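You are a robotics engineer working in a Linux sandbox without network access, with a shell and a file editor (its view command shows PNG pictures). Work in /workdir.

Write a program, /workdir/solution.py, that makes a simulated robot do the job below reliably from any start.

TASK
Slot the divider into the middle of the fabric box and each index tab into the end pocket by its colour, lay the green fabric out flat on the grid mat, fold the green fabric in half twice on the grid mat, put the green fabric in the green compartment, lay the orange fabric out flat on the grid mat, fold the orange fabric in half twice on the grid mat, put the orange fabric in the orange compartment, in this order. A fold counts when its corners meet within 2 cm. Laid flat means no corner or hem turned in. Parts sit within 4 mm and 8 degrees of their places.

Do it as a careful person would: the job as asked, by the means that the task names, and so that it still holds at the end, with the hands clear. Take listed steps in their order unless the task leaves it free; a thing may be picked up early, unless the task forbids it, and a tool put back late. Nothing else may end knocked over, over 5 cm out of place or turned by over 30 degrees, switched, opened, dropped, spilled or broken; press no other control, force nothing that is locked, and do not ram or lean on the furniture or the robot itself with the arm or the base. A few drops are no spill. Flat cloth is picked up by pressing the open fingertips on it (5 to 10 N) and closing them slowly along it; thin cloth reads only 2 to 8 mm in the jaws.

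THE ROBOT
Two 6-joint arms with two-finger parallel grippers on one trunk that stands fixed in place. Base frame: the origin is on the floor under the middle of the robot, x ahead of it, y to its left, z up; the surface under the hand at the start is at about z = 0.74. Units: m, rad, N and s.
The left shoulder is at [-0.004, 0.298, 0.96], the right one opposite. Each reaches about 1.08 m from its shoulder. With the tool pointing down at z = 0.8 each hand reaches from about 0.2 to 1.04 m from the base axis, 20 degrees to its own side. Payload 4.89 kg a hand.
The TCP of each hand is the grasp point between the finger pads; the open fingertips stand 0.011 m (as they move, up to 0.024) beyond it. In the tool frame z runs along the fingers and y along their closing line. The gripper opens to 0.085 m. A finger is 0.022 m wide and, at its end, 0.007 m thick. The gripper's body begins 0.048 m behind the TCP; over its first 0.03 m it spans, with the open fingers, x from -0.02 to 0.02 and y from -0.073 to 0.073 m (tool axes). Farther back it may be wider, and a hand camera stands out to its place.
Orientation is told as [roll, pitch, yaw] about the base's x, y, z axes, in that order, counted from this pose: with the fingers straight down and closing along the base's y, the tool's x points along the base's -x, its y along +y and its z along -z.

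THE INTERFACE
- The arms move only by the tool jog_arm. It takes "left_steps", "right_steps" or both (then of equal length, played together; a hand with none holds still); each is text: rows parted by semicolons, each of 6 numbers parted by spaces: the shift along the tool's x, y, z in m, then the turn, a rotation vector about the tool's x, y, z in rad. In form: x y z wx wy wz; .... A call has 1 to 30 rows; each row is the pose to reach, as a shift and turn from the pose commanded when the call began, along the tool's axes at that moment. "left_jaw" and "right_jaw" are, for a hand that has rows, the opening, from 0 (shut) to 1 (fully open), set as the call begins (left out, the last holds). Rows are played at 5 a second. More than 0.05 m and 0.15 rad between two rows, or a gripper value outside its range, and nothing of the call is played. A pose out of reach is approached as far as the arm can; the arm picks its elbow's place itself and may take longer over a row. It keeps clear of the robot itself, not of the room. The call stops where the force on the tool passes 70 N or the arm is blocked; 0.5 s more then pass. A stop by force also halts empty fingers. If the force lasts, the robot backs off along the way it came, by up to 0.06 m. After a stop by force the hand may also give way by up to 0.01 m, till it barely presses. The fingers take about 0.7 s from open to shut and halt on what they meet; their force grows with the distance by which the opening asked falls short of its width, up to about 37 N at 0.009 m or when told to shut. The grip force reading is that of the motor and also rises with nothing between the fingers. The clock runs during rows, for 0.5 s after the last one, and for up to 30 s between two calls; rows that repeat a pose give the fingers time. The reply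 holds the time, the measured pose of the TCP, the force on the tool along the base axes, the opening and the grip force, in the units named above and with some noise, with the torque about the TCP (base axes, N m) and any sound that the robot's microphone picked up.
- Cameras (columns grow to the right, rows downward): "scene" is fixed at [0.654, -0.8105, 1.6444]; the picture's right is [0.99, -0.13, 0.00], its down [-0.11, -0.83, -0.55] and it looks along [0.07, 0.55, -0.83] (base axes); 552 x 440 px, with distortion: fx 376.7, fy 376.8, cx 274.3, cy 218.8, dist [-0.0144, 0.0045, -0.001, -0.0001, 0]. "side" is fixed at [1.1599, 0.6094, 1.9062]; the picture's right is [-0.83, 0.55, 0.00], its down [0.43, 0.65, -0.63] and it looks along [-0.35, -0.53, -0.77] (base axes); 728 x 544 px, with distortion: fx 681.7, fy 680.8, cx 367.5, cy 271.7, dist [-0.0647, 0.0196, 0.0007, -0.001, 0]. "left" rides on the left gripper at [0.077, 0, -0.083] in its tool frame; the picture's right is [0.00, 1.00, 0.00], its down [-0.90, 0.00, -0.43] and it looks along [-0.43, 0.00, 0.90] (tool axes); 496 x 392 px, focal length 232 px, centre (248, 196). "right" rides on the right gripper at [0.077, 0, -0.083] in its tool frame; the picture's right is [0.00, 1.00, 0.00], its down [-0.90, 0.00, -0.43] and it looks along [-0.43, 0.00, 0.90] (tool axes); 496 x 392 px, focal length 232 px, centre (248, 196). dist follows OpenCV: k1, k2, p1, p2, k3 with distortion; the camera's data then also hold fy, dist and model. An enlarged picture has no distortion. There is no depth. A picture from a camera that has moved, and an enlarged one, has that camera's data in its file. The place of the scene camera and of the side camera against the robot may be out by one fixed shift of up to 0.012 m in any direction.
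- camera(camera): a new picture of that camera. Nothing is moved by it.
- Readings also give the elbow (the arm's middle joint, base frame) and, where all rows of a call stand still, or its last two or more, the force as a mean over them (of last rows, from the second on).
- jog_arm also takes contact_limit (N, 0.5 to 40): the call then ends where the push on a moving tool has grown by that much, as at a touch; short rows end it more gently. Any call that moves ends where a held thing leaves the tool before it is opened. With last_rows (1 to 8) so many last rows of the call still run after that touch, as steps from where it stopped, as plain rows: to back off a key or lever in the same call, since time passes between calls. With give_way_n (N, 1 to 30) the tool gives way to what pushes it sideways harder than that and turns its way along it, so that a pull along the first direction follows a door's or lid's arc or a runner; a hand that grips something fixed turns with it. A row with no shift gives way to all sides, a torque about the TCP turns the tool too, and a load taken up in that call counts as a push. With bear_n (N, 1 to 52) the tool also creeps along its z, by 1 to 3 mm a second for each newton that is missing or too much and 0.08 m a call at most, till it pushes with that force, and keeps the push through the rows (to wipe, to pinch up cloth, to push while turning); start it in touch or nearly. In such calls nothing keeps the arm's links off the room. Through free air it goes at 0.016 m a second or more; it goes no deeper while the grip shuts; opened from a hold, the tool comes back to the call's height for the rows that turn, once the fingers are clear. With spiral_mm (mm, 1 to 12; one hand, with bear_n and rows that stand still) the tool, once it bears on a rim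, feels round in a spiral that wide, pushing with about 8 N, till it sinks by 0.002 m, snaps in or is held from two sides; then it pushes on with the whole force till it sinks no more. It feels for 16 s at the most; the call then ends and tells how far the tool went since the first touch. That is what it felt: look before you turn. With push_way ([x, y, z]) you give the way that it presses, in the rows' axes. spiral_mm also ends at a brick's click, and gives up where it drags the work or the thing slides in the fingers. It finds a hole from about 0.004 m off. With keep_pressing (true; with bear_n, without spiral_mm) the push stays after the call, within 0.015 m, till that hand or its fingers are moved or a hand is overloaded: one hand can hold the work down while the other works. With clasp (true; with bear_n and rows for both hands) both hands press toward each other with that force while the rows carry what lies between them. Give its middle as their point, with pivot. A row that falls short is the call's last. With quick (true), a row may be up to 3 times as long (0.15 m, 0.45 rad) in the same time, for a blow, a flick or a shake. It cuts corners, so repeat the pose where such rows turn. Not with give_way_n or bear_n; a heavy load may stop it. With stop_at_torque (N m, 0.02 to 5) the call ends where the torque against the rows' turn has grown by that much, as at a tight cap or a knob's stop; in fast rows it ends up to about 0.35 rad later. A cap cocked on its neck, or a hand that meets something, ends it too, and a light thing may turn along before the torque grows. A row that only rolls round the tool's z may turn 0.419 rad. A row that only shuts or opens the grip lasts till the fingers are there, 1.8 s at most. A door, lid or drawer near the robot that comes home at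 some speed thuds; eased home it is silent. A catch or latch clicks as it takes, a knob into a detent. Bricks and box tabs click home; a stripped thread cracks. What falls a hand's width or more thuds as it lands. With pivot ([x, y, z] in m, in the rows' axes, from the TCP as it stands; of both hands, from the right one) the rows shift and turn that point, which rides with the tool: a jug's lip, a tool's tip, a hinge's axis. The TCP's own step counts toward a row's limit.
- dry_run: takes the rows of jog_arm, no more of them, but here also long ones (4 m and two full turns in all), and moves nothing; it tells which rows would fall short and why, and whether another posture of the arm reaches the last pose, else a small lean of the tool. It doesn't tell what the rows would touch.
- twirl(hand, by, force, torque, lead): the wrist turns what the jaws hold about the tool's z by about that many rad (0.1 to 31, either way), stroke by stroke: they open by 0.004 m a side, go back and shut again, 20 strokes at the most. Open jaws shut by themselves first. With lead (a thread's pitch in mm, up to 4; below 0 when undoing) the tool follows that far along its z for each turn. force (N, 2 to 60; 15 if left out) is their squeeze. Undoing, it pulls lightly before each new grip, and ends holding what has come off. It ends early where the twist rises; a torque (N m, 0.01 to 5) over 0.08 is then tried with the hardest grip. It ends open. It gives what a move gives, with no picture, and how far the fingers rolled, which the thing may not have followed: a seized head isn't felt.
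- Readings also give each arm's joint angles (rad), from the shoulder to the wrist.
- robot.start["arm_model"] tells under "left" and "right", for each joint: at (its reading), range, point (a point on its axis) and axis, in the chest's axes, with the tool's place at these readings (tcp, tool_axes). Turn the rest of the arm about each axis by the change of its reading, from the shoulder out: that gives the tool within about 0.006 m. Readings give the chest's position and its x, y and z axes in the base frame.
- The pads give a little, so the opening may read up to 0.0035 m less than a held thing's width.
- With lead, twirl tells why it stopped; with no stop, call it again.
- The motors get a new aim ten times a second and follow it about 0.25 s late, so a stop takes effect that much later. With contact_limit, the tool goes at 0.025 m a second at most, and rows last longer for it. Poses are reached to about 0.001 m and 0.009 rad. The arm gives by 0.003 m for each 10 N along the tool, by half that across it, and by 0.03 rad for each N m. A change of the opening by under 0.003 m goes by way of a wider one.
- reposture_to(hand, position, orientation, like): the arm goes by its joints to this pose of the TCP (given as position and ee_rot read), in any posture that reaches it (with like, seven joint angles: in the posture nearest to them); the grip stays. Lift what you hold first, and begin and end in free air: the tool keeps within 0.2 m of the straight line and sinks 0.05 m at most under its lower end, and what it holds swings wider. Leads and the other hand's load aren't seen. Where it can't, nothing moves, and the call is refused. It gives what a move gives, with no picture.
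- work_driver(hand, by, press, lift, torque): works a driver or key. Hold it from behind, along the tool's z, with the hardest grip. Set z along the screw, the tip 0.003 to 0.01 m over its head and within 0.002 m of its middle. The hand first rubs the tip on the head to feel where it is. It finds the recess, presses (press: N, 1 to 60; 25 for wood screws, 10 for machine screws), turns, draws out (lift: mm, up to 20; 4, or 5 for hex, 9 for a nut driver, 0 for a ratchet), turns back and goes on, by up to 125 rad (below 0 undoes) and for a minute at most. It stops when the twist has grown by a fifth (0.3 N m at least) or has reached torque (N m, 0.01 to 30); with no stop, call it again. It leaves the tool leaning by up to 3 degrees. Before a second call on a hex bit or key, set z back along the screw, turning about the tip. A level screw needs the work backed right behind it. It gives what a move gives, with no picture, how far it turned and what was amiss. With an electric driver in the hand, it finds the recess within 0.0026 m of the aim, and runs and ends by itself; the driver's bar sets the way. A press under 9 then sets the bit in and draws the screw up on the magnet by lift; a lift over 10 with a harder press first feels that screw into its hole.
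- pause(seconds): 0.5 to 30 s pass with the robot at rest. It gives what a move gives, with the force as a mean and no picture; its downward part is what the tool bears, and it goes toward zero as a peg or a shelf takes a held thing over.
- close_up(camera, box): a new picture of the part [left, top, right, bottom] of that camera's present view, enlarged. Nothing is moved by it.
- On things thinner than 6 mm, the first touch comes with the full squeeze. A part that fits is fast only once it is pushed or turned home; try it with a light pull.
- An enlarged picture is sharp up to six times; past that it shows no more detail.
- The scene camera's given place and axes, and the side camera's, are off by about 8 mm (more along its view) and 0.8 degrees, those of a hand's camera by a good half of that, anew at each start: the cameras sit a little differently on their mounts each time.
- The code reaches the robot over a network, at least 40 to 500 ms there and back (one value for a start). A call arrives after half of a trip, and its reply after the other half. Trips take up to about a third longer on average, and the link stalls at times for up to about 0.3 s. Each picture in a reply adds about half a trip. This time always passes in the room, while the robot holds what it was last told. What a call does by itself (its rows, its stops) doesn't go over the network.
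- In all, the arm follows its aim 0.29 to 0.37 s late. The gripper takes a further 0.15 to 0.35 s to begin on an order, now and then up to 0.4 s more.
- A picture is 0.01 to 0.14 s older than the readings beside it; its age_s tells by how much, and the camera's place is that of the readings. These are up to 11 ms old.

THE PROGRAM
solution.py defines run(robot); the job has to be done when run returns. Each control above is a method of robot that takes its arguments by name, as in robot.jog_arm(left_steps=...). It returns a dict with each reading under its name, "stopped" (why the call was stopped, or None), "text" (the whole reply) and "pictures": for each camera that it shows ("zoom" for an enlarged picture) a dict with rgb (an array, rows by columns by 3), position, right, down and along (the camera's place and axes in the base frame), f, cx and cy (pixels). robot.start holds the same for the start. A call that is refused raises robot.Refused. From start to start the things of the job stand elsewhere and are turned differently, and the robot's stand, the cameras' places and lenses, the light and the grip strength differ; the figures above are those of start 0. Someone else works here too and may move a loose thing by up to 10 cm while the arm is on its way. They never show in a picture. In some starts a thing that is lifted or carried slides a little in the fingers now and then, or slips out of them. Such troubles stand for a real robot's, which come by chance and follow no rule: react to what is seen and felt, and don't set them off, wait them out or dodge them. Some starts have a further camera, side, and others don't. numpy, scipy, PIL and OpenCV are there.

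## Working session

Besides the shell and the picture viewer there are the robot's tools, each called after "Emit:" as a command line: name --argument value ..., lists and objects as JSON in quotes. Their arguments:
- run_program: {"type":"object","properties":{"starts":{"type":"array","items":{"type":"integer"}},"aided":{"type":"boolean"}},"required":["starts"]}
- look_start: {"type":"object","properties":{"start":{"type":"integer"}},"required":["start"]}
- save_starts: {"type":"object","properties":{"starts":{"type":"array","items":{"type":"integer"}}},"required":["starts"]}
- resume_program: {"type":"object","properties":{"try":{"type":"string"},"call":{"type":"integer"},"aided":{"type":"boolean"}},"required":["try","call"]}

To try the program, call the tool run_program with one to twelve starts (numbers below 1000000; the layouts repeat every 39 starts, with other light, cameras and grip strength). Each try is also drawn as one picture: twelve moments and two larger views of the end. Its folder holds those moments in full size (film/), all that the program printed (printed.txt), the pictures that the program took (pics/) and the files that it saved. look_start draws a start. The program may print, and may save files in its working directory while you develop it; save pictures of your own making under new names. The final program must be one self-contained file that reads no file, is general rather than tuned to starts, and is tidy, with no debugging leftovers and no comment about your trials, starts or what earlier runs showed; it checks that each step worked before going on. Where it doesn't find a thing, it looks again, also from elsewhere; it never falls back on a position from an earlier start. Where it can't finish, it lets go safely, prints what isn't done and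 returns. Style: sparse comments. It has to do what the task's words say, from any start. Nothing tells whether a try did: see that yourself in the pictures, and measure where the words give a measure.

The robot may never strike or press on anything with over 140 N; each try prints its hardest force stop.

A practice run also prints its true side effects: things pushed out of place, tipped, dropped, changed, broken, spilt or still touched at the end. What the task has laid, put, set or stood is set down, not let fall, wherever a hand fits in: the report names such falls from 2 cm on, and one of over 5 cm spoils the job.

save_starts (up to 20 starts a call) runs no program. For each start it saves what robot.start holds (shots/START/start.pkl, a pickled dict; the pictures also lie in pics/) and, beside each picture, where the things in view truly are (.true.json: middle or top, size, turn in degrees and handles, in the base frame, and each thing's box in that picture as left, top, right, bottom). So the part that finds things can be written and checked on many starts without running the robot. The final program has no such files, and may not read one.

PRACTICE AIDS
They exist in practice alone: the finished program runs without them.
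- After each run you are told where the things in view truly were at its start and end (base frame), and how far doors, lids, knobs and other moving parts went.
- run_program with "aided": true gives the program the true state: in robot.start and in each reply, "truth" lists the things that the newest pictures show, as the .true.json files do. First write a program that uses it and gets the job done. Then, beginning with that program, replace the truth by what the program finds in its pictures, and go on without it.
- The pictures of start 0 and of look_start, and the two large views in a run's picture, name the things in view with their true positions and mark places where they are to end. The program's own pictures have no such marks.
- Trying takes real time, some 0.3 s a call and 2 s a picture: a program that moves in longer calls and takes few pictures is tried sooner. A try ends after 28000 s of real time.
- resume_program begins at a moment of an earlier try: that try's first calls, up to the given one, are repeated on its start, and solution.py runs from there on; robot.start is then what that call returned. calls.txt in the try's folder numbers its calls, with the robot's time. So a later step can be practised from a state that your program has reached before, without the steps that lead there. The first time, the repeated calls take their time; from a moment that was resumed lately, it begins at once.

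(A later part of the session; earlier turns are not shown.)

```bash
cd /workdir; cat src/dev.py src/dev2.py body.py tools/geo.py tools/lib.py
```

```text
import os, pickle, time, sys, traceback
START=int(os.getcwd().split('start')[-1].split('_')[0]) if 'start' in os.getcwd() else 0
np.set_printoptions(precision=4,suppress=True,linewidth=200)
LOG=[]; T0=time.time(); BODY=[]
def note(*a):
    with open('notes.txt','a') as f: print('[%d %.0f %.0f]'%(BODY[0].robot._n if BODY else 0,BODY[0].now['time'] if BODY else 0,time.time()-T0),*a,file=f)
_look=Eyes.look
def look(self,camera,points=None,margin=0.02,tag=''):
    v=_look(self,camera,points,margin)
    d=dict(v.__dict__)
    if 'tool' in d: d['tool']=(v.tool.p,v.tool.R)
    LOG.append(dict(tag=tag or sys._getframe(1).f_code.co_name,cam=camera,view=d,colour=getattr(sys._getframe(1).f_locals.get('self'),'colour',None),pic=dict(rgb=v.rgb),read={k:x for k,x in self.body.now.items() if k not in('pictures','text')}))
    v.index=len(LOG)-1
    return v
Eyes.look=look
def savelog(): pickle.dump(LOG,open('log.pkl','wb'))
def thing(tr,name):
    for t in tr or []:
        if t['name']==name: return t
def show(b,h,tag=''):
    r=b.now; note(tag,h,r[h+'_position'],r[h+'_ee_rot'],'F',r[h+'_wrist_force'],'w',r[h+'_gripper_width'],r[h+'_gripper_force'],r['stopped'])
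def park_pose(b,h):
    base=b.arms[h].base
    return np.array([0.50,0.12 if h=='left' else -0.50,1.05]),TOOL_DOWN
def setup(robot):
    b=Body(robot); BODY.append(b); e=Eyes(b)
    mat=spot_mat(list(e.first.values()))
    shots=[]
    for h in HANDS:
        other=HANDS[h=='left']; out=b.arms[h].outward(mat.p); side=np.cross(UP,out)
        plan=[(35,0,0,.40),(38,-22,-75,.33),(25,15,70,.36),(55,0,0,.34)] if h=='left' else [(5,0,0,.42),(15,60,-80,.33),(25,0,150,.34),(15,-70,80,.36)]
        for k,(tilt,az,roll,dist) in enumerate(plan):
            d=-UP*np.cos(np.radians(tilt))+turn(UP*np.radians(az))@out*np.sin(np.radians(tilt))
            p,R=e.aimed(h,mat.p,d,dist,turn(UP*np.radians(roll))@side)
            if b.arms[h].solve(p,R) is None: note('unreachable',h,k); continue
            b.sweep({h:[(p,R)],other:[park_pose(b,other)]} if k==0 else {h:[(p,R)]}); b.wait(0.5)
            v=e.look(h,tag='cal')
            if k==0:
                mat=spot_mat([v]) or mat; v.white=e.white[h]=table_white(v,mat)
            shots.append((h,v))
    t=time.process_time()
    mat,seats=calibrate(shots,mat); e.seats=seats
    note('mat',mat.p,np.degrees(bearing(mat.R[:,0])),seats,time.process_time()-t)
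    for c in e.fixed: e.white[c]=table_white(e.first[c],mat)
    return b,e,mat
def peek(b,e,h,point,d,dist,size,tag,closing=None):
    if closing is None: closing=np.cross(UP,b.arms[h].outward(point))
    for c in (closing,-closing):
        p,R=e.aimed(h,point,d,dist,c)
        if b.arms[h].solve(p,R) is not None: break
    else: note('peek unreachable',tag); return
    b.move(h,p,R,jaw=0.085)
    return e.look(h,[point],size,tag=tag)
def quad(C):
    box=cv2.boxPoints(cv2.minAreaRect(C[:,:2].astype(np.float32)))
    return np.c_[box,np.full(4,C[0,2])]
_play=Body.play
def play(self,paths,jaws=None,**o):
    r=_play(self,paths,jaws,**o)
    for h,pa in paths.items():
        p,R=self.pose(h); dp=norm(p-pa[-1][0]); dr=norm(rotvec(R.T@pa[-1][1]))
        if 'contact_limit' not in o and (r or ((dp>0.008 or dr>0.04) and 'bear_n' not in o)): note('OFF',h,'%.4f %.3f'%(dp,dr),r)
    return r
Body.play=play
def quick_setup(robot):
    b=Body(robot); BODY.append(b); e=Eyes(b); mat=Frame.flat([.725,-.226,.74],np.radians(-9))
    for c in e.fixed: e.white[c]=table_white(e.first[c],mat)
    shots=[]; h='right'; out=b.arms[h].outward(mat.p); side=np.cross(UP,out)
    for k,(tilt,az,roll,dist) in enumerate([(5,0,0,.42),(15,60,-80,.33),(15,-70,80,.36)]):
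        d=-UP*np.cos(np.radians(tilt))+turn(UP*np.radians(az))@out*np.sin(np.radians(tilt))
        p,R=e.aimed(h,mat.p,d,dist,turn(UP*np.radians(roll))@side)
        b.sweep({h:[(p,R)],'left':[park_pose(b,'left')]})
        v=e.look(h,tag='cal')
        if k==0: v.white=e.white[h]=table_white(v,mat)
        v.white=e.white[h]; shots.append((h,v))
    mat,seats=calibrate(shots,mat); e.seats.update(seats); mat.p[2]=0.74
    return b,e,mat
def mark(x,key='grips'):
    for e in LOG[::-1]:
        if e['tag']=='survey': e[key]=x; break
PARTS={'divider':(0.06,0.066,0.0,0.05),'green index tab':(0.05,0.056,-0.177,0.05),'orange index tab':(0.05,0.056,0.177,0.05)}
def edge_grip(top,lean,depth=0.018,tip=0.0205):
    R=turn([lean,0,0])@tool_frame(-UP,[-1,0,0]); k=0.006*min(lean/0.35,1)
    return Frame([0,k*np.cos(lean)-tip*np.sin(lean),top-depth+0.011*np.sin(lean)+tip*np.cos(lean)],R)
def facing(f,arm):
    return f if f.R[:,1]@arm.outward(f.p)>0 else Frame(f.p,flipped(f.R))
def chain(robot):
    b,e,mat=setup(robot); arm=b.arms['right']; T={t['name']:t for t in robot.start['truth']}
    def learn():
        for t in b.now.get('truth') or []: T[t['name']]=t
    def shot(cam,pts,m,tag):
        v=e.look(cam,pts,m,tag=tag); return v
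    def fresh(cam='scene'):
        r=robot.camera(camera=cam)
        for t in r['truth']: T[t['name']]=t
        return r['truth']
    fresh(); box=Frame.flat([.805,.055,.74],np.radians(-9))
    rim=box.place(rectangle(.185,.09,.03)[0]+[0,0,.03])
    def view(h,target,tilt,az,dist,pts,m,tag):
        out=turn(UP*np.radians(az))@b.arms[h].outward(target)
        p,R=e.aimed(h,target,-UP*np.cos(np.radians(tilt))+out*np.sin(np.radians(tilt)),dist,np.cross(UP,out))
        if b.arms[h].solve(p,R) is None: note('unreachable',tag); return
        b.travel({h:(p,R),HANDS[h=='left']:park_pose(b,HANDS[h=='left'])})
        shot(h,pts,m,tag)
    view('right',mat.place([.15,-.1,0]),35,0,.5,None,0,'wide')
    d=np.array(T['divider']['centre'])
    for az,tilt in((35,45),(-35,45),(0,15)):
        view('right',d-[.02,0,.01],tilt,az,.28,[d-[.02,0,.01]],.11,'rack')
    if START%4==0:
        for tilt,az in((10,0),(40,0),(40,50),(40,-50)):
            view('left',box.p,tilt,az,.3,rim,.01,'box')
            for u,v in((-.177,0),(.177,0),(0,.08),(0,-.08)): shot('left',[box.place([u,v,.03])],.045,'detail')
    else: view('left',box.p,10,0,.33,rim,.01,'box')
    b.travel({'left':(np.array([.45,.3,1.05]),TOOL_DOWN)})
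    for name,(width,top,u,mouth) in PARTS.items():
        fresh(); t=T[name]; note(name,t['centre'],t['yaw'],t['tilt'])
        part=facing(Frame.flat(at_height(t['centre'],t['foot_top_z'][0]),np.radians(t['yaw'])),arm)
        goal=facing(Frame.flat(box.place([u,0,.006]),np.radians(81)),arm)
        for lean in np.radians(np.arange(0,51,5)):
            g=edge_grip(top,lean); A,B=part.holding(g),goal.holding(g)
            if all(arm.solve(F.p+z*UP+0.008*arm.outward(F.p),F.R) is not None for F,z in((A,.025),(B,.052))): break
        else: note('out of reach'); continue
        note('lean',np.degrees(lean))
        pre=A.p-.05*A.R[:,2]+.03*UP
        b.travel({'right':(pre+.05*UP-.03*arm.outward(pre),A.R)},{'right':width+.022})
        b.move('right',pre); shot('right',part.place([[x,0,z] for x in(-.085,.085) for z in(0,top)]) if u==0 else part.place([[x,0,z] for x in(-.025,.025) for z in(0,top)]),.015,'pre')
        b.move('right',A.p,A.R,speed=.1); show(b,'right','at'); note('err',A.local(b.pose('right')[0]),rotvec(A.R.T@b.pose('right')[1]))
        b.stay(['right'],5,0.0); show(b,'right','closed')
        b.move('right',A.p+.025*UP,speed=.06); show(b,'right','lifted')
        high=A.p+.09*UP-.05*arm.outward(A.p); over=B.p+.09*UP-.04*arm.outward(B.p)
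        s=b.sweep({'right':[(high,A.R),(over,B.R),(B.p+.054*UP,B.R)]},.18); show(b,'right','hover'); note('err',B.local(b.pose('right')[0]-.054*UP),rotvec(B.R.T@b.pose('right')[1]))
        held=Frame(*b.pose('right')).holding(g.inverse())
        shot('right',None,0,'hover'); shot('right',held.place([[x,0,z] for x in(-.025,.025) for z in(-.02,top)]),.015,'held')
        shot('side' if 'side' in e.fixed else 'scene',[held.p+.04*UP],.15,'outside')
        tr=thing(fresh('right'),name); note('held truth',tr and (tr['centre'],tr['yaw'],tr['tilt']),'expected',held.place([0,0,top/2]))
        if b.width('right')<0.03: note('LOST'); b.move('right',b.pose('right')[0]+.05*UP); continue
        p,R=b.pose('right'); drop=.054-(.008 if u else -.001)
        s=b.play({'right':[(B.p+(.054-z)*UP,B.R) for z in np.r_[np.arange(.002,.024,.002),np.arange(.024,drop,.004),drop]]},contact_limit=5)
        show(b,'right','down'); note('height',(b.pose('right')[0]-B.p)[2])
        if (b.pose('right')[0]-B.p)[2]>.02:
            shot('right',None,0,'stuck'); p,R=b.pose('right')
            b.move('right',p+.003*UP,R)
            s=b.play({'right':[b.pose('right')]*3},bear_n=6,spiral_mm=5,push_way=[float(x) for x in R.T@-UP]); note('spiral',b.now['text'][:300].replace('\n',' '))
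            note('height',goal.local(b.pose('right')[0])-g.p); p,R=b.pose('right')
            b.play({'right':[(at_height(p,z),R) for z in np.arange(p[2]-.002,B.p[2]+.054-drop,-.003)] or [(p,R)]},contact_limit=8); show(b,'right','down'); note('height',(b.pose('right')[0]-B.p)[2])
        shot('side' if 'side' in e.fixed else 'scene',[goal.p+.06*UP],.15,'outside')
        b.stay(['right'],4,width+.018)
        p,R=b.pose('right'); b.move('right',p-.05*R[:,2]+.03*UP,speed=.12)
        shot('right',None,0,'after'); shot('right',goal.place([[x,0,z] for x in(-.03,.03) for z in(.02,top)]),.015,'seated')
        tr=fresh('right'); t=thing(tr,name); note('end',t and (box.local(t['centre']),t['yaw'],t['tilt']),(thing(tr,'fabric box') or {}).get('centre'))
        b.move('right',b.pose('right')[0]+.06*UP-.04*arm.outward(p))
    view('left',box.p,10,0,.33,rim,.01,'box')
    view('right',d-[.02,0,.02],20,0,.25,[d-[.02,0,.02]],.1,'empty')
    note('DONE')
def run(robot):
    try: chain(robot)
    except Exception: note(traceback.format_exc())
    savelog()
from cal2 import *
import warnings; warnings.simplefilter('ignore')
def calibrated(run,s):
    """all hand views of a run, with per-hand seats"""
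    E=Eyes(Body(type('R',(),{'start':start(s)}))); lg=log(f'{run}_start{s}'); out=[]; seats={}
    for h in HANDS:
        shots=[(h,raw(e,E.mounts[h])) for e in lg if e['tag']=='cal' and e['cam']==h]
        if not shots: continue
        for _,v in shots: v.white=shots[-1][1].white
        m,st=calibrate(shots,Frame.flat([.725,-.226,.74],np.radians(-9))); seats.update(st)
    for e in lg:
        if e['cam'] in seats:
            v=raw(e,E.mounts[e['cam']]); F=Frame(v.p,v.R).nudged(seats[e['cam']]); v.p,v.R=F.p,F.R
        else: v=asview(e)
        v.tag,v.cam,v.read=e['tag'],e['cam'],e['read']; out.append(v)
    return out
BOXF=Frame.flat([.805,.055,.74],np.radians(-9))
def wire(v,scene,k=2,hidden=False):
    im=cv2.resize(v.rgb,None,fx=k,fy=k,interpolation=cv2.INTER_CUBIC); im=np.clip(im*(200/np.percentile(im,95)),0,255).astype(np.uint8)
    for sh,F in scene:
        P=F.place(sh.points); px=v.project(P); d,_=seen_at(v,px,scene)
        ok=v.inside(px)&(hidden|(d>np.linalg.norm(P-v.p,axis=1)-.001))
        for x,y in (px[ok]+.5)*k-.5: cv2.circle(im,(int(round(x)),int(round(y))),1,(0,255,255),-1)
    return im
import glob,sys,pickle,os
sys.path.insert(0,'/workdir/tools')
from logmont import mont
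for f in sorted(glob.glob('/workdir/src/[0-9]*.py')): exec(compile(open(f).read(),f,'exec'))
np.set_printoptions(precision=4,suppress=True,linewidth=200)
def start(s): return pickle.load(open(f'/workdir/shots/{s}/start.pkl','rb'))
def log(r): return pickle.load(open(glob.glob(f'/workdir/runs/{r}')[0]+'/log.pkl','rb'))
def asview(e):
    v=View.__new__(View); v.__dict__.update(e['view'])
    if 'tool' in e['view']: v.tool=Frame(*e['view']['tool'])
    return v
def draw_mask(v,m,c=(255,255,0)):
    im=v.rgb.copy() if isinstance(v,View) else v
    cv2.drawContours(im,cv2.findContours(m.astype(np.uint8),cv2.RETR_LIST,cv2.CHAIN_APPROX_NONE)[0],-1,c,1); return im
MATF=Frame.flat([.725,-.226,.742],np.radians(-9))
def draw_cloth(v,c,crop=True):
    px=v.project(c.chart.points).astype(np.float32); im=cv2.remap(v.rgb,px,None,cv2.INTER_LINEAR)
    for p,h in zip(c.chart.cell(c.edge),c.hem): cv2.circle(im,tuple(int(round(x)) for x in p),0,(255,255,0) if h else (255,0,255),-1)
    for k in c.corners:
        a,b=(tuple(int(x) for x in c.chart.cell(q)) for q in (k.tip,k.tip+0.03*k.inward)); cv2.line(im,a,b,(255,0,0),2)
    for h in c.hems():
        idx=(h.corner.index+h.sense*np.arange(15,int(h.length*1000),6))%len(c.edge)
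        for i in idx:
            p,a,n=c.spot(i); cv2.circle(im,tuple(int(x) for x in c.chart.cell(p+n*(0.008 if h.sense>0 else 0.012))),1,(0,255,255) if h.end else (255,255,255),-1)
        a,b=(tuple(int(x) for x in c.chart.cell(q)) for q in (h.corner.tip,h.corner.tip+0.02*h.corner.side(h.sense))); cv2.line(im,a,b,(0,0,255) if h.sense>0 else (0,0,0),2)
    im=im[::-1].copy()
    for k in c.corners:
        x,y=c.chart.cell(k.tip+0.04*k.inward); cv2.putText(im,'%.2f/%d'%(k.merit,k.missing*1000),(int(x)-30,im.shape[0]-int(y)),0,0.45,(255,255,255),2); cv2.putText(im,'%.2f/%d'%(k.merit,k.missing*1000),(int(x)-30,im.shape[0]-int(y)),0,0.45,(0,0,0),1)
    if crop:
        x,y=c.chart.cell(c.middle); y=im.shape[0]-y; r=190
        im=cv2.getRectSubPix(im,(2*r,2*r),(float(x),float(y)))
    return im
def colour_of(v):
    ch=Chart(MATF.p,(.13,.13),.003); return max(('green','orange'),key=lambda c:ch.draw(v,dyed(v,c)).sum())
```

```bash
cd /workdir; cat src/30_cloth.py
```

```text
# ---------------------------------------------------------------- seeing the fabrics

SIDE = 0.245
DEPTH = 0.032
MARGIN = 0.02
EDGE = 0.011


def dyed(view, colour):
    red, blue, bright = view.tones()
    if colour == 'green':
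        return (red < -0.13) & (blue < -0.06) & (bright > 12)
    return (red > 0.22) & (blue < -0.08) & (blue > -1.55 * red) & (bright > 12)


def cloth_mask(view, colour, near, allowed=True):
    """The fabric's pixels: its dyed squares or stripes, and the pale threads among them."""
    mm = view.scale(near) / 1000
    core = morph(dyed(view, colour) & allowed, cv2.MORPH_OPEN, 0.6 * mm)
    fringe = morph(core, cv2.MORPH_DILATE, 5.5 * mm)
    bluish = view.tones()[1] > 0.11
    around = [cv2.GaussianBlur((m & ~fringe).astype(np.float32), (0, 0), 4 * mm) for m in (bluish, ~bluish)]
    mask = morph(core, cv2.MORPH_CLOSE, 6 * mm) | (fringe & (around[0] > 4 * around[1]))
    return morph(mask & ~bluish, cv2.MORPH_CLOSE, 1.2 * mm)


def fit_line(points):
    """A point on the line through most of the points, and its direction in their order."""
    x, y, px, py = cv2.fitLine(points[:, :2].astype(np.float32) * 1000, cv2.DIST_HUBER, 1.0, 0.01, 0.01).ravel()
    along = np.array([x, y, 0.0])
    return np.array([px / 1000, py / 1000, points[0, 2]]), along * np.sign(along @ (points[-1] - points[0]))


def crossing(first, second):
    (p, a), (q, b) = first, second
    return p + a * np.cross(q - p, b)[2] / np.cross(a, b)[2]


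class Corner:
    """Where two hems meet, or would meet if the tip were not turned in."""

    def __init__(self, tip, inward, index, missing=0.0, merit=0.0):
        self.tip, self.inward, self.index, self.missing, self.merit = tip, inward, index, missing, merit

    def side(self, sense):
        """The direction of the hem that leaves the corner in this sense round the outline."""
        return turn(-sense * np.pi / 4 * UP) @ self.inward


Spot = collections.namedtuple('Spot', 'point closing bulk index merit corner')
Flaw = collections.namedtuple('Flaw', 'size foot outward astride')


class Cloth:
    """A fabric as it lies in one picture: its outline, hems and corners."""

    def __init__(self, view, colour, near, half=0.27, free=None):
        self.chart = chart = Chart(near, (half, half), 0.001)
        mask = chart.draw(view, cloth_mask(view, colour, near)) > 0.5
        patches = blobs(mask if free is None else mask & free(chart.points), 400)
        if not patches:
            raise Trouble('the %s fabric is not in view' % colour)
        self.mask = ndimage.binary_fill_holes(patches[0])
        self.area = self.mask.sum() * chart.step ** 2
        self.middle = chart.points[self.mask].mean(0)
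        edge = outline(self.mask)[::-1]
        run = np.r_[0, np.cumsum(np.linalg.norm(np.diff(edge, axis=0), axis=1))]
        edge = np.column_stack([np.interp(np.arange(run[-1]), run, c) for c in edge.T])
        self.edge = chart.place(ndimage.gaussian_filter1d(edge, 1.0, axis=0, mode='wrap'))
        self.seen = view.inside(view.project(self.edge), 3) & (np.abs(self.edge - near).max(1) < half - 0.004)
        self.read_weave(view)
        self.corners = self.find_corners()

    def read_weave(self, view):
        """Marks the stretches of the outline that run with the pattern, as hems do and most folds do not."""
        ink = self.chart.draw(view, np.log(view.rgb[..., 2] + 4.0))
        self.ink = ink = cv2.GaussianBlur(ink, (0, 0), 1.0) - cv2.GaussianBlur(ink, (0, 0), 6.0)
        slope = (cv2.Sobel(ink, -1, 1, 0) + 1j * cv2.Sobel(ink, -1, 0, 1)) * morph(self.mask, cv2.MORPH_ERODE, 3)
        weave = np.abs(slope) ** 2 * np.exp(4j * np.angle(slope))
        cells = self.chart.cell(self.edge)
        local = sum(k * sample(cv2.GaussianBlur(part, (0, 0), 6), cells) for k, part in ((1, weave.real), (1j, weave.imag)))
        along = np.roll(self.edge, -7, 0) - np.roll(self.edge, 7, 0)
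        slant = np.abs(wrap(np.arctan2(along[:, 1], along[:, 0]) - np.angle(local) / 4, np.pi / 2))
        self.hem = (slant < 0.25) & self.seen
        self.grain = np.angle(weave.sum()) / 4

    def evenness(self, tip, first, second):
        """How much of the pattern inside a corner is explained by threads along its two hems."""
        steps = np.arange(0.0, 0.032, 0.001)
        patch = sample(self.ink, self.chart.cell(tip + steps[:, None, None] * first + steps[:, None] * second))
        return float((patch.mean(0).var() + patch.mean(1).var()) / (patch.var() + 1e-6))

    def stretch(self, first, last):
        return np.arange(first, last) % len(self.edge)

    def find_corners(self):
        along = np.roll(self.edge, -8, 0) - np.roll(self.edge, 8, 0)
        before, after = np.roll(along, 22, 0), np.roll(along, -22, 0)
        self.bend = bend = np.arctan2(np.cross(before, after)[:, 2], (before * after).sum(1))
        found = []
        for i in np.flatnonzero((bend > 0.7) & self.seen)[::3]:
            for gap, length in ((4, 24), (6, 44), (16, 40), (28, 40)):
                sides = self.stretch(i - gap - length, i - gap), self.stretch(i + gap, i + gap + length)
                hem = min(self.hem[side].mean() for side in sides)
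                if hem < 0.6:
                    continue
                lines = [fit_line(self.edge[side]) for side in sides]
                if np.cross(lines[0][1], lines[1][1])[2] < 0.92:
                    continue
                tip, inward = crossing(*lines), unit(lines[1][1] - lines[0][1])
                ragged = max(np.abs(np.cross(self.edge[side] - p, a)[:, 2]).mean() for side, (p, a) in zip(sides, lines))
                missing = max(((self.edge[self.stretch(i - gap, i + gap)] - tip) @ inward).min(), 0.0)
                even = self.evenness(tip + inward * (0.01 + missing), -lines[0][1], lines[1][1])
                merit = hem * np.sqrt(even) * min(1.0, 0.6 + length / 100) - 150 * ragged - 10 * missing
                found.append(Corner(tip, inward, i, missing, merit))
        corners = []
        for corner in sorted(found, key=lambda c: -c.merit):
            if corner.merit > 0.1 and all(norm(corner.tip - c.tip) > 0.04 for c in corners):
                corners.append(corner)
        return corners

    def spot(self, index):
        """A point of the outline, with the directions along it and into the cloth."""
        point, along = fit_line(self.edge[self.stretch(index - 14, index + 15)])
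        return point, along, np.cross(UP, along)

    def add_relief(self, views, mat):
        """Measures how high the fabric stands over the mat."""
        low, high = self.edge.min(0), self.edge.max(0)
        self.map = Chart(at_height((low + high) / 2, mat.p[2]), (high - low)[:2] / 2 + 0.03, 0.0012)
        height, cost = relief(views, self.map, np.arange(-0.006, 0.0301, 0.0012))
        cloth = sample(morph(self.mask, cv2.MORPH_DILATE, 12), self.chart.cell(self.map.points), 0)
        bare = ~cloth & (np.abs(mat.local(self.map.points)[..., :2]) < MAT / 2 - 0.008).all(-1) & (np.abs(height) < 0.004)
        terms = (self.map.points - self.middle) * [1, 1, 0] + UP
        if bare.sum() > 2000:
            known = terms[bare][::20]
            plane = least_squares(lambda x: np.r_[known @ x - height[bare][::20], 0.3 * x[:2]], np.zeros(3), loss='cauchy', f_scale=0.0004).x
            height -= terms @ plane
        self.height = np.where(cost < 0.3, height, 0.03)

    def under(self, point, closing):
        """The share of the fingertips that would be on the cloth at a pinch, and how high the cloth is there."""
        patch = point + np.linspace(-0.024, 0.024, 13)[:, None, None] * closing + np.linspace(-0.012, 0.012, 7)[:, None] * np.cross(UP, closing)
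        on = sample(self.mask, self.chart.cell(patch), 0)
        heights = sample(self.height, self.map.cell(patch))[on]
        return min(on[:2].mean(), on[-2:].mean()), np.median(heights) if on.any() else 0.0

    def spots(self):
        """Places to pinch; the best take a single layer at a true corner, the next best at a hem or a pointed tip."""
        found = []
        for corner, sense in itertools.product(self.corners, (1, -1)):
            point = corner.tip + corner.side(sense) * (MARGIN + 1.4 * corner.missing) + corner.side(-sense) * DEPTH
            found.append((0.7, Spot(point, corner.side(-sense), corner.inward, corner.index, 0.5 + 0.5 * corner.merit, True)))
        sharpness = np.linalg.norm(np.roll(self.edge, 35, 0) + np.roll(self.edge, -35, 0) - 2 * self.edge, axis=1) / 0.07
        for i in np.flatnonzero((sharpness > 0.72) & (sharpness == ndimage.maximum_filter1d(sharpness, 60, mode='wrap')) & self.seen):
            inward = unit(self.edge[self.stretch(i - 35, i + 36)].mean(0) - self.edge[i])
            if sample(self.mask, self.chart.cell(self.edge[i] + 0.02 * inward[None]), 0)[0]:
                found.append((0.2, Spot(self.edge[i] + 0.028 * inward, inward, inward, i, 0.7, True)))
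                found.append((0.0, Spot(self.edge[i] + 0.018 * inward, np.cross(UP, inward), inward, i, 0.65, True)))
        for i in range(0, len(self.edge), 12):
            point, along, inward = self.spot(i)
            near = self.stretch(i - 20, i + 21)
            straight = np.abs((self.edge[near] - point) @ inward).max() < 0.004
            merit = 0.25 + 0.35 * self.hem[near].mean() * straight
            if self.seen[near].all():
                found.append((0.7, Spot(point + DEPTH * inward, inward, inward, i, merit, False)))
                if straight:
                    found.append((0.7, Spot(point + EDGE * inward, along, inward, i, merit - 0.1, False)))
        spots = []
        for least, spot in found:
            cover, height = self.under(spot.point, spot.closing)
            if cover >= least:
                spots.append(spot._replace(merit=spot.merit * np.interp(height, [0.003, 0.005, 0.009, 0.02], [1, 0.85, 0.55, 0.25])))
        return spots

    def share_hem(self, first, second):
        """Whether one straight hem runs between two spots."""
        count = len(self.edge)
        start, end = min((first.index, second.index), (second.index, first.index), key=lambda ends: (ends[1] - ends[0]) % count)
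        length = (end - start) % count
        return 60 < length < 1100 * norm(self.edge[end] - self.edge[start]) and self.hem[self.stretch(start, start + length)].mean() > 0.55

    def quad(self):
        """The corners of the four straight sides that fit the outline, and how far it strays from them."""
        points = cv2.boxPoints(cv2.minAreaRect(self.edge[:, :2].astype(np.float32)))
        points = np.column_stack([points, np.full(4, self.edge[0, 2])])
        lines = []
        for a, b in zip(points, np.roll(points, -1, 0)):
            off = np.abs(np.cross(self.edge - a, unit(b - a))[:, 2])
            share = (self.edge - a) @ (b - a) / norm(b - a) ** 2
            side = self.edge[(off < 0.035) & (np.abs(share - 0.5) < 0.4)]
            lines.append(fit_line(side if len(side) > 20 else np.array([a, b])))
        points = np.array([crossing(a, b) for a, b in zip(lines, lines[1:] + lines[:1])])
        stray = np.min([np.abs(np.cross(self.edge - p, along)[:, 2]) for p, along in lines], axis=0).max()
        return points, max(stray, np.linalg.norm(self.edge[:, None] - points, axis=2).min(0).max() - 0.003)

    def peak(self):
        """How high the cloth stands at the most, specks aside."""
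        inside = sample(morph(self.mask, cv2.MORPH_ERODE, 4), self.chart.cell(self.map.points), 0)
        return np.percentile(self.height[inside], 99.5)

    def flaws(self):
        """Ridges and turned-in places near the rim, worst first, each with its inner foot and the way out."""
        corners, found = self.quad()[0], []
        depths, middle = np.arange(0.0, 0.13, 0.002), corners.mean(0)
        for a, b in zip(corners, np.roll(corners, -1, 0)):
            along, out = unit(b - a), np.cross(unit(b - a), UP)
            stations = [(a + along * s, out * np.sign(out @ (a - middle))) for s in np.linspace(0.02, norm(b - a) - 0.02, 7)]
            for k, (point, outward) in enumerate([(a, unit(a - middle))] + stations):
                strip = point - depths[:, None, None] * outward + np.linspace(-0.008, 0.008, 5)[:, None] * np.cross(UP, outward)
                on = sample(self.mask, self.chart.cell(strip), 0)
                heights = (sample(self.height, self.map.cell(strip)) * on).mean(1)
                gap = int(on[:, 2].argmax())
                top = int(heights[:38].argmax())
                first = min(max(top + 4, 2 * gap + 2), 45)
                rough = np.array([heights[i:i + 8].max() for i in range(first, 52)])
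                foot = first + int((np.maximum(rough, 0.004) + 0.0001 * np.arange(len(rough))).argmin())
                size = (heights[top] - 1.5 * max(rough[foot - first] - 0.003, 0)) * (1.0 if k in (1, 7) else 0.8)
                size += (0.7 if k else 1.0) * max(depths[gap] - 0.003, 0)
                rims = [i for i in range(gap + 1, top - 5) if heights[i:i + 4].max() < 0.0045 and on[i:i + 4].all() and foot - i < 28 and heights[top] > 0.006]
                if on[foot:foot + 8].all():
                    found.append(Flaw(size, point - depths[foot] * outward, outward, depths[foot - rims[-1] - 4] if rims else 0.0))
        return sorted(found, key=lambda flaw: -flaw.size)

    def is_square(self):
        short, long, stray = self.misfit(SIDE, SIDE)
        return self.area > 0.046 and short < 0.065 and long < 0.03 and stray < 0.05

    def misfit(self, length, width):
        """How much the shortest side lacks and the longest has in excess, against a rectangle, and how ragged they are."""
        points, stray = self.quad()
        sides = np.linalg.norm(points - np.roll(points, 1, 0), axis=1)
        excess = sides - np.tile([length, width] if sides[::2].sum() > sides[1::2].sum() else [width, length], 2)
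        return -excess.min(), excess.max(), stray

    def is_flat(self):
        short, long, stray = self.misfit(SIDE, SIDE)
        return self.seen.all() and short < 0.012 and long < 0.018 and stray < 0.008 and self.peak() < 0.012

    def is_folded(self, length, width):
        short, long, stray = self.misfit(length, width)
        return self.seen.all() and short < 0.02 and long < 0.012 and stray < 0.012
```

```bash
cd /workdir; head -c 29000 src/40_fabric.py
```

```text
# ---------------------------------------------------------------- handling the fabrics

FINGERTIP = 0.0245
PLEAT = 0.034
HOLDING = 0.00055
DRAW = 0.045
BACK = 0.012
OPENINGS = (0.036, 0.05, 0.059, 0.066, 0.072, 0.077)
ROCK = 0.03
ASTRIDE = False
WIDEST = 0.06


def raised(pose, by):
    return pose[0] + by * UP, pose[1]


class Grip:
    """One hand's pinch: the fingers close along 'inward', which points to the bulk of the cloth."""

    def __init__(self, arm, point, inward, side, tilt=0.0):
        self.arm, self.point, self.inward, self.side, self.tilt = arm, point, inward, side, tilt
        self.table, self.roll = point[2], 0.0

    def start(self):
        self.roll = 0.0
        return self.pose(self.point, self.inward)

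    def pose(self, point, inward, draw=0.0, spare=1.0):
        """The fingertips at a point, leant out no more than the reach asks; None if that does not help."""
        out, down = self.arm.outward(point), point[2] < self.table + 0.04
        axis = inward * np.sign(np.cross(out, inward)[2]) if down else np.cross(UP, out)
        for lean in (0.0, 0.08, 0.16, 0.25, 0.35) + (() if down else (0.5, 0.65, 0.8)):
            R = turn(-axis * lean) @ leaning(self.side * inward) @ turn([0.0, self.tilt, 0.0])
            p = point - R @ [-0.009 * np.clip(R[2, 0] / 0.2, -1, 1), 0, FINGERTIP]
            beyond = (0.06 * UP + 0.012 * out if down else 0.025 * out) - draw * inward * (inward @ out < 0)
            q = self.arm.solve(p + spare * beyond, R, any_roll=True)
            if q is not None:
                self.roll += wrap(q[5] - self.roll)
                return p, turn(self.arm.forward(q)[3][5] * (np.clip(self.roll, -2.85, 2.85) - self.roll)) @ R
        return None


class Course:
    """The way on which two hands lift a sheet and lay it down, so that it trails behind them; 'end' is their last place."""

    def __init__(self, grips, end, lead, hang, square, brink=None):
        left, right = (grips[hand].point for hand in HANDS)
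        self.span, self.end, self.lead, self.hang, self.brink = norm(left - right), end, lead, hang, brink
        self.start = Frame.flat((left + right) / 2, bearing(left - right) - np.pi / 2)
        self.inwards = {hand: grips[hand].inward @ self.start.R for hand in HANDS}
        if square:
            self.inwards = {hand: unit(np.round(way * 0.6) + 0.1 * way) for hand, way in self.inwards.items()}

    def station(self, frame):
        left = min(self.span / 2, SIDE / 2 - MARGIN)
        return {hand: (frame.place([0, v, 0]), frame.R @ self.inwards[hand]) for hand, v in zip(HANDS, (left, left - self.span))}

    def before_end(self, *steps):
        return [self.station(self.end.nudged([-self.lead * s, 0, z, 0, 0, 0])) for s, z in steps]

    def rising(self, height):
        shift, swing = self.end.place([-self.lead * 0.6 * self.hang, 0, 0]) - self.start.p, rotvec(self.start.R.T @ self.end.R)
        return [self.station(Frame(self.start.p + s * shift + z * height * UP, self.start.R @ turn(s * swing)))
                for s, z in ((0.1, 0.45), (0.4, 0.8), (0.7, 0.95), (1.0, 1.0))]

    def sinking(self):
        hang = self.hang
        if self.brink:
            return self.before_end((self.brink + 0.04, hang + 0.03), (self.brink + 0.04, 0.08), (self.brink - 0.06, 0.055), (0.03, 0.042))
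        return self.before_end((1.15 * hang + 0.035, hang + 0.03), (1.15 * hang + 0.01, hang - 0.01), (0.5 * hang, 0.55 * hang), (0.03, 0.042))

    def landing(self, draw):
        return [{hand: place + (draw,) for hand, place in self.before_end((-BACK, 0.026))[0].items()}]

    def checkpoints(self, draw=0.0):
        return self.rising(self.hang + 0.06)[:2] + self.sinking()[::3] + self.landing(draw)


class Fabric:
    """Spreads one fabric on the mat, folds it and puts it away."""

    def __init__(self, cell, colour):
        self.cell, self.body, self.eyes, self.mat, self.colour = cell, cell.body, cell.eyes, cell.mat, colour
        self.held, self.left_at = {}, [self.mat.p]

    def on_mat(self, u, v, angle=0.0):
        return self.mat.nudged([u, v, 0, 0, 0, angle])

    def tip(self, hand):
        p, R = self.body.pose(hand)
        return p + FINGERTIP * R[:, 2]

    def look_down(self, near, points, slant=0.0):
        pose = self.eyes.aimed('right', near, 0.1 * self.body.arms['right'].outward(near) + slant - UP, 0.42, self.mat.R[:, 1])
        self.body.travel({'right': pose, 'left': self.cell.park('left')}, {hand: FULL_OPEN for hand in HANDS})
        return self.eyes.look('right', points, 0.03, tag='slant' if np.any(slant) else 'survey')

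    def survey(self, near):
        """The fabric from above, with its relief; looks again, and elsewhere, till all of it is in the picture."""
        for attempt in range(4):
            near = at_height(near, self.mat.p[2])
            view = self.look_down(near, near + rectangle(0.15, 0.17, 0.05)[0] @ self.mat.R.T)
            try:
                cloth = Cloth(view, self.colour, near + 0.002 * UP, free=self.cell.free)
            except Trouble:
                near = self.cell.find_heap(self.colour)
                continue
            if cloth.seen.mean() > 0.98 or attempt >= 2:
                cloth.add_relief([view] + [self.look_down(near, cloth.edge, 0.28 * way) for way in self.mat.R.T[1::-1]], self.mat)
                return cloth
            near = cloth.middle
        raise Trouble('the %s fabric is not in view' % self.colour)

    def rate(self, grips, stations):
        """How well these grips can be taken and carried through the stations; None if they cannot."""
        score, trial = 0.0, {hand: copy.copy(grip) for hand, grip in grips.items()}
        for station in [None] + stations:
            poses = {hand: grip.pose(*station[hand]) if station else grip.start() for hand, grip in trial.items()}
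            if None in poses.values() or not all(self.cell.clear(*pose) for pose in poses.values()):
                return None
            room = self.body.room(poses) if len(poses) == 2 else 1.0
            if room < 0.012:
                return None
            score += min(room, 0.06) - 0.3 * sum(1 + R[2, 2] for _, R in poses.values())
            score -= sum(0.003 * abs(grip.roll) + 0.2 * max(abs(grip.roll) - 2.7, 0) for grip in trial.values())
        return score

    def choose(self, wanted, plan, tilts=(0.0,)):
        """The best grips for a dict of hand: (point, inward), judged there and at the stations that plan(grips) gives."""
        middle = np.mean([point for point, _ in wanted.values()], axis=0)
        for tilt in tilts:
            options = []
            for sides in itertools.product((1, -1), repeat=len(wanted)):
                grips = {}
                for side, (hand, (point, inward)) in zip(sides, wanted.items()):
                    away = -np.sign((point - middle) @ leaning(side * inward)[:, 0])
                    grips[hand] = Grip(self.body.arms[hand], at_height(point, self.mat.p[2]), inward, side, tilt * away)
                score = self.rate(grips, plan(grips))
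                if score is not None:
                    options.append((score, grips))
            if options:
                return max(options, key=lambda option: option[0])[1]
        return None

    def pinch(self, grips, opening=PLEAT):
        """Presses the open fingertips on the cloth, closes them and lifts a little; puts it back if a hand is empty."""
        if grips is None:
            raise Trouble('the %s fabric is out of reach' % self.colour)
        body = self.body
        poses = {hand: grip.start() for hand, grip in grips.items()}
        body.travel({hand: raised(pose, 0.06) for hand, pose in poses.items()}, {hand: opening for hand in grips})
        self.held = dict(grips)
        body.sweep({hand: [raised(pose, 0.004)] for hand, pose in poses.items()}, 0.12)
        body.stay(grips, 4, bear_n=7)
        body.stay(grips, 5, 0.0, bear_n=7)
        note('closed', *['%.1f' % (1000 * body.width(h)) for h in grips])
        if self.holds():
            body.sweep({hand: [raised(body.pose(hand), 0.025)] for hand in grips}, 0.1)
        note('pinched', [(h, body.width(h), body.now[h + '_gripper_force']) for h in grips])
        if not self.holds():
            body.sweep({hand: [raised(pose, 0.003)] for hand, pose in poses.items()}, 0.1)
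            self.part(0.05)
            raise Trouble('the pinch missed the %s fabric' % self.colour)

    def holds(self):
        return all(self.body.width(hand) > HOLDING for hand in self.held)

    def check_hold(self):
        if not self.holds():
            raise Trouble('the %s fabric is not in the fingers' % self.colour)

    def carry(self, stations, speed=0.2, **options):
        """Takes the held points through stations, each a dict of hand: (point, inward)."""
        routes = {hand: [grip.pose(*s[hand]) or grip.pose(*s[hand], spare=0.0) for s in stations] for hand, grip in self.held.items()}
        if any(pose is None for route in routes.values() for pose in route):
            raise Trouble('the way with the %s fabric is out of reach' % self.colour)
        stopped = self.body.sweep(routes, speed, **options)
        for hand, grip in self.held.items():
            grip.point, grip.inward = stations[-1][hand][:2]
        self.check_hold()
        if stopped:
            raise Trouble(stopped)

    def part(self, widest, draw=0.6, spread=0.0):
        """Opens the pressed fingers step by step while the hands draw outward, so that the inner fingers push nothing back."""
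        body = self.body
        body.stay(self.held, 3, bear_n=10)
        middle = np.mean([self.tip(hand) for hand in self.held], axis=0)
        for opening in OPENINGS:
            step = opening - max(body.jaws[hand] for hand in self.held)
            if step < 0.004 or opening > widest:
                continue
            paths = {}
            for hand, grip in self.held.items():
                p, R = body.pose(hand)
                shift = -draw * step * grip.side * level(R[:, 1]) + spread * level(self.tip(hand) - middle)
                shift *= body.arms[hand].solve(p + shift, R, 0.05) is not None and self.cell.clear(p + shift, R, opening)
                paths[hand] = [(p + s * shift, R) for s in (0.1, 0.45, 0.8, 1.0)]
            body.play(paths, dict.fromkeys(paths, opening), bear_n=10)
        note('parted', *['%s %.0f' % (body.force(h).round(0), 1000 * body.width(h)) for h in self.held])
        self.peek('parted')
        self.let_go(body.jaws[next(iter(self.held))], 0)

    def land(self, way):
        """Sets the held edge down so that it points ahead, and stretches the pleats out."""
        body = self.body
        body.sweep({hand: [(body.pose(hand)[0] - way * BACK - 0.023 * UP, body.pose(hand)[1])] for hand in self.held}, 0.1)
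        self.part(WIDEST, 0.75, 0.0015)

    def smooth(self, flaw):
        """Pins the cloth inside a flaw with one finger and sweeps the flaw out with the other."""
        body, opening = self.body, flaw.astride * ASTRIDE
        point = flaw.foot + flaw.outward * (opening / 2 if opening else -0.007)
        for hand in ('right', 'left'):
            grips = self.choose({hand: (point, -flaw.outward)}, lambda _: [{hand: (at_height(point, self.mat.p[2]) + 0.04 * flaw.outward, -flaw.outward)}])
            if grips:
                p, R = grips[hand].start()
                tip, rock = p + FINGERTIP * R[:, 2], turn(np.cross(flaw.outward, UP) * (0.0 if opening else ROCK))
                pose = tip + rock @ (p - tip), rock @ R
                body.travel({**{h: self.cell.park(h) for h in HANDS}, hand: raised(pose, 0.05)}, {hand: opening})
                self.held = grips
                body.sweep({hand: [raised(pose, 0.004)]}, 0.12)
                self.peek('before')
                self.part(opening + 0.04 if opening else FULL_OPEN)
                return [(point, point + flaw.outward * opening / 2, point + 0.077 * flaw.outward, bool(opening))]
        return []

    def slide(self, cloth):
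        """Draws the flat fabric to the middle of the mat by its leading edge."""
        body, shift = self.body, at_height(self.mat.p - cloth.middle, 0.0)
        way = unit(shift)
        lead = min(cloth.edge, key=lambda point: -unit(point - cloth.middle) @ way)
        point, across = at_height(lead - 0.032 * way, self.mat.p[2]), np.cross(UP, way)
        grips = self.choose({'right': (point, across)}, lambda _: [{'right': (point + shift, across)}])
        if grips:
            pose = grips['right'].start()
            body.travel({'right': raised(pose, 0.05)}, {'right': 0.02})
            self.held = grips
            body.sweep({'right': [raised(pose, 0.004)]}, 0.12)
            body.stay(grips, 3, bear_n=7)
            body.move('right', body.pose('right')[0] + shift, speed=0.06, bear_n=7)
            self.let_go(0.02, 0)
            mark([(point, point, point + shift, True)], 'strokes')

    def overhang(self, cloth):
        return (np.abs(self.mat.local(cloth.edge)[:, :2]) - MAT / 2).max()

    def iron(self, cloth):
        done = []
        for flaw in cloth.flaws():
            if len(done) < 3 and (flaw.size > 0.008 or not done) and all(norm(flaw.foot - stroke[0]) > 0.07 for stroke in done):
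                note('flaw', self.mat.local(flaw.foot)[:2].round(2), '%.0f %.0f' % (1000 * flaw.size, 1000 * flaw.astride))
                done += self.smooth(flaw)
        mark(done, 'strokes')

    def let_go(self, opening=0.03, rows=3):
        body = self.body
        if rows:
            body.stay(self.held, rows, opening)
        poses = {hand: body.pose(hand) for hand in self.held}
        body.sweep({hand: [(p - 0.06 * R[:, 2], R)] for hand, (p, R) in poses.items()}, 0.15, {hand: opening for hand in poses})
        self.left_at, self.held = [self.tip(hand) for hand in self.held], {}

    def set_down(self):
        """Lays whatever is still held on the mat and opens the fingers."""
        body = self.body
        empty = [hand for hand in self.held if not HOLDING < body.width(hand) < 0.02]
        self.left_at = [self.tip(hand) for hand in self.held] or self.left_at
        self.held = {hand: grip for hand, grip in self.held.items() if hand not in empty}
        if empty:
            body.sweep({hand: [raised(body.pose(hand), 0.05)] for hand in empty}, jaws={hand: PLEAT for hand in empty})
        if not self.held:
            return
        if len(self.held) == 1:
            body.travel({hand: self.cell.park(hand) for hand in HANDS if hand not in self.held})
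        middle = np.mean([self.tip(hand) for hand in self.held], axis=0)
        goals = self.mat.place([[-0.08, 0.08, max(middle[2] - self.mat.p[2], 0.05)], [-0.08, -0.04 * (len(self.held) == 1), 0.012]])
        body.sweep({hand: [(body.pose(hand)[0] + goal - middle, body.pose(hand)[1]) for goal in goals] for hand in self.held}, 0.15)
        self.let_go()

    def tauten(self, most):
        """Draws the hands apart till the cloth pulls; gives how far they have parted."""
        p, R = self.body.pose('right')
        away = level(self.tip('right') - self.tip('left'))
        self.body.play({'right': [(p + away * s, R) for s in np.arange(0.004, max(most, 0.01), 0.004)]}, contact_limit=2.0)
        self.check_hold()
        note('taut %.3f %.3f %.1f' % (norm(self.tip('right') - self.tip('left')), norm(self.body.pose('right')[0] - p), (self.body.force('left') - self.body.force('right')) @ away / 2))
        return (self.body.pose('right')[0] - p) @ away

    def lay_out(self, grips, course):
        """Hangs the fabric from both hands, taut, and lays it down."""
        self.pinch(grips)
        course.span -= 0.008
        self.carry(course.rising(0.3), ease=True)
        course.span += self.tauten(0.35 - course.span) - 0.005
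        self.carry(course.sinking()[:1], ease=True)
        self.carry(course.sinking()[1:] + course.landing(DRAW), 0.14)
        self.land(course.lead * course.end.R[:, 0])

    def hang_out(self, spots):
        """Hangs the fabric from the right hand by its best spot, and trails it across the mat."""
        station = lambda u, v, z: {'right': (self.mat.place([u, v, z]), self.mat.R[:, 1])}
        for spot in sorted(spots, key=lambda spot: -spot.merit):
            grips = self.choose({'right': (spot.point, spot.closing)}, lambda _: [station(-0.05, -0.1, 0.0)])
            if grips:
                break
        note('hang', self.mat.local(spot.point)[:2].round(2), '%.2f' % spot.merit, spot.corner)
        mark([(spot.point, spot.closing)])
        self.pinch(grips)
        grip = self.held['right']
        self.carry([{'right': (grip.point + 0.25 * UP, grip.inward)}, station(-0.05, 0.0, 0.38)], ease=True)
        self.carry([station(-0.06, 0.17, 0.34)], ease=True)
        self.carry([station(-0.06, 0.16, 0.28), station(-0.05, -0.06, 0.06), station(-0.05, -0.11, 0.026)], 0.15)
        self.land(-self.mat.R[:, 1])

    def plan_lay(self, cloth, spots):
        """The grips and the course for the most promising pair of spots that the hands can take."""
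        arm, pairs = self.body.arms['left'], []
        squareness = np.interp(cloth.area, [0.03, 0.05], [0.3, 1.0])
        for left in spots:
            if Grip(arm, left.point, left.closing, 1).start() is None:
                continue
            for right in spots:
                span, line = norm(left.point - right.point), unit(left.point - right.point)
                if span < 0.105 or line @ self.mat.R[:, 1] < -0.15:
                    continue
                ahead = np.array([line[1], -line[0], 0.0])
                side = np.sign((left.bulk + right.bulk + 10 * (cloth.middle - left.point)) @ ahead) or 1.0
                beyond = ((left.point - cloth.edge[::10]) @ ahead * side).max()
                aligned = min(spot.bulk @ unit(side * ahead - sign * line * spot.corner) for spot, sign in ((left, 1), (right, -1)))
                shared = beyond < 0.05 and max(cloth.share_hem(left, right), squareness * (aligned > 0.9))
                score = left.merit + right.merit + min(span, 0.22) * (2.0 + 2.0 * shared) - 0.3 * (span > 0.27)
                score += 0.08 * shared * sum(abs(spot.closing @ line) < 0.5 for spot in (left, right))
                score += 0.15 * (side < 0 and cloth.area > 0.046)
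                pairs.append((score - 6 * squareness * max(beyond - 0.04, 0), left, right, shared > 0, -side if beyond < 0.06 else -1.0))
        tried = []
        for score, left, right, shared, lead in sorted(pairs, key=lambda pair: -pair[0]):
            points, line = np.array([left.point, right.point]), unit(left.point - right.point)
            if sum(np.abs(points - other).max() < 0.03 for other in tried) >= 4:
                continue
            if len(tried) > 60:
                break
            tried.append(points)
            span = norm(points[0] - points[1])
            aside = shared * (left.corner - right.corner) * max(SIDE / 2 - MARGIN - span / 2, 0)
            end = (self.on_mat(0.0, 0.0, 0.08) if lead < 0 else self.on_mat(-0.015, 0.015, 0.18)).nudged([lead * (SIDE / 2 - DEPTH - 0.03), aside, 0, 0, 0, 0])
            brink = self.mat.local(end.p)[0] + 0.2 + 0.02 if lead > 0 else None
            course = lambda grips: Course(grips, end, lead, SIDE - (DEPTH + PLEAT / 2 if shared else DEPTH), shared, brink)
            wanted = {hand: (spot.point, spot.closing * np.sign(spot.closing @ (spot.bulk - 0.3 * sign * line)))
                      for hand, spot, sign in zip(HANDS, (left, right), (1, -1))}
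            grips = self.choose(wanted, lambda grips: course(grips).checkpoints(0.6 * DRAW), (0.0, 0.2, 0.38))
            if grips:
                note('pair', '%.2f/%.2f n%d' % (score, max(p[0] for p in pairs), len(tried)), 'hem' * bool(shared), lead, 't%.1f' % abs(grips['left'].tilt),
                     *['%s%s%.2f' % (self.mat.local(s.point)[:2].round(2), 'C' if s.corner else 'd' if s.closing is s.bulk else 'e', s.merit) for s in (left, right)])
                mark([(s.point, s.closing) for s in (left, right)])
                return grips, course(grips)
        return None

    def spread(self, cloth, tries=40):
        idle = ironed = 0
        for k in range(tries + 1):
            note('cloth %.4f' % cloth.area, ['%s %.2f %.0f' % (self.mat.local(c.tip)[:2].round(2), c.merit, 1000 * c.missing) for c in cloth.corners])
            if cloth.area > 0.045:
                note('misfit', (np.r_[cloth.misfit(SIDE, SIDE), cloth.peak()] * 1000).round(), 'FLAT' * bool(cloth.is_flat()))
            if cloth.is_flat() and self.overhang(cloth) < 0.004:
                return cloth
            if k == tries or self.body.now['time'] > TIME_LIMIT:
                raise Trouble('the %s fabric does not lie flat' % self.colour)
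            self.diag = cloth.area > 0.038
            if cloth.is_square() and ironed < 3 + cloth.is_flat():
                (self.slide if cloth.is_flat() else self.iron)(cloth)
                cloth, ironed = self.survey((cloth.middle + self.mat.p) / 2), ironed + 1
                continue
            used = lambda spot: any(norm(spot.point - point) < 0.05 for point in self.left_at)
            spots = [spot._replace(merit=spot.merit - 0.1 * used(spot) + self.cell.chance.uniform(0, 0.05)) for spot in cloth.spots()]
            plan = self.plan_lay(cloth, spots) if idle < 3 else None
            try:
                if plan:
                    self.lay_out(*plan)
                else:
                    self.hang_out(spots)
            except Trouble as trouble:
                note(trouble)
                self.set_down()
            before, cloth = cloth, self.survey(self.mat.place([-0.02, 0.0, 0.0]) if self.mat.local(self.left_at[0])[1] > -0.2 else cloth.middle)
            idle, ironed = 0 if not plan or cloth.area > 0.047 else idle + (cloth.area < before.area + 0.003), 0

    def halve(self, cloth, hands, end, lead, opening=PLEAT, aside=0.0):
        """Lifts the fabric by its middle line, so that the halves hang together, and lays them down as one."""
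        corners = cloth.quad()[0]
        sides = [corners[k + 1] - corners[k] + corners[k - 2] - corners[k - 1] for k in (0, 1)]
        along, across = (side / 2 for side in sorted(sides, key=lambda side: -abs(side @ end.R[:, 0])))
        inward, across = unit(along) * np.sign(along @ end.R[:, 0]), across * np.sign(across @ end.R[:, 1])
        hang, reach = (norm(along) - opening) / 2, (norm(across) / 2 - 0.014) * (len(hands) - 1)
        lanes = dict(zip(hands, (reach, -reach)))
        points = {hand: corners.mean(0) + (v + aside) * unit(across) for hand, v in lanes.items()}
        stations = [{hand: (end.place([lead * (hang / 2 - opening / 4 - s), 1.012 * v, z]), end.R[:, 0]) for hand, v in lanes.items()}
                    for s, z in ((1.15 * hang + 0.035, hang + 0.03), (1.15 * hang + 0.01, hang - 0.01), (0.5 * hang, 0.55 * hang), (0.03, 0.042), (0.0, 0.006))]
        grips = self.choose({hand: (point, inward) for hand, point in points.items()}, lambda _: stations[::4], (0.0, 0.2))
        mark([(point, inward) for point in points.values()])
        self.pinch(grips, opening)
        self.carry([{hand: (grip.point + (hang + 0.025) * UP, inward) for hand, grip in grips.items()}], 0.12)
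        self.carry(stations[:1], ease=True)
        if len(hands) == 1:
            self.cell.snapshot('strip')
        self.carry(stations[1:], 0.1)
        self.let_go()
        return self.survey(end.p)

    def fold(self, cloth, lane):
        """Folds the flat fabric twice, so that the packet lies in a lane with its last fold toward the box."""
        strip = self.halve(cloth, HANDS, self.on_mat(-0.02, 0.0, 0.1), -1)
        note('fold', (np.r_[strip.misfit(SIDE, SIDE / 2), strip.peak()] * 1000).round(), strip.is_folded(SIDE, SIDE / 2))
        packet = self.halve(strip, ['right'], self.on_mat(lane, 0.02, np.pi / 2), 1, GATHER, ASIDE)
        note('fold', (np.r_[packet.misfit(SIDE / 2, SIDE / 2), packet.peak()] * 1000).round(), packet.is_folded(SIDE / 2, SIDE / 2))
        return packet

    def stow(self, packet, floor):
        """Takes the packet by its last fold and draws it over the wall onto a floor, along that frame's second axis."""
        corners = packet.quad()[0]
        sides = (corners + np.roll(corners, 1, 0)) / 2
        spine = max(sides, key=lambda point: point @ floor.R[:, 1])
        inward = unit(sides.mean(0) - spine)
        stations = [{'left': (floor.place([0, s, z]), -floor.R[:, 1])}
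                    for s, z in ((-0.14, OVER - 0.015), (-0.11, OVER), (-0.06, OVER), (0.0, 0.03 + 0.25 * OVER), (0.03, 0.022), (0.044, 0.008))]
        self.body.travel({'right': self.cell.park('right')})
        mark([(spine + 0.012 * inward, inward)])
        self.pinch(self.choose({'left': (spine + 0.012 * inward, inward)}, lambda _: stations[1:2]), 0.036)
        self.carry(stations[:3], 0.1)
        self.cell.snapshot('packet')
        self.carry(stations[3:], 0.08)
        self.let_go(0.022)

    def peek(self, tag):
        if self.diag:
            for hand in self.held:
                self.eyes.look(hand, [self.tip(hand)], 0.06, tag=tag)
```

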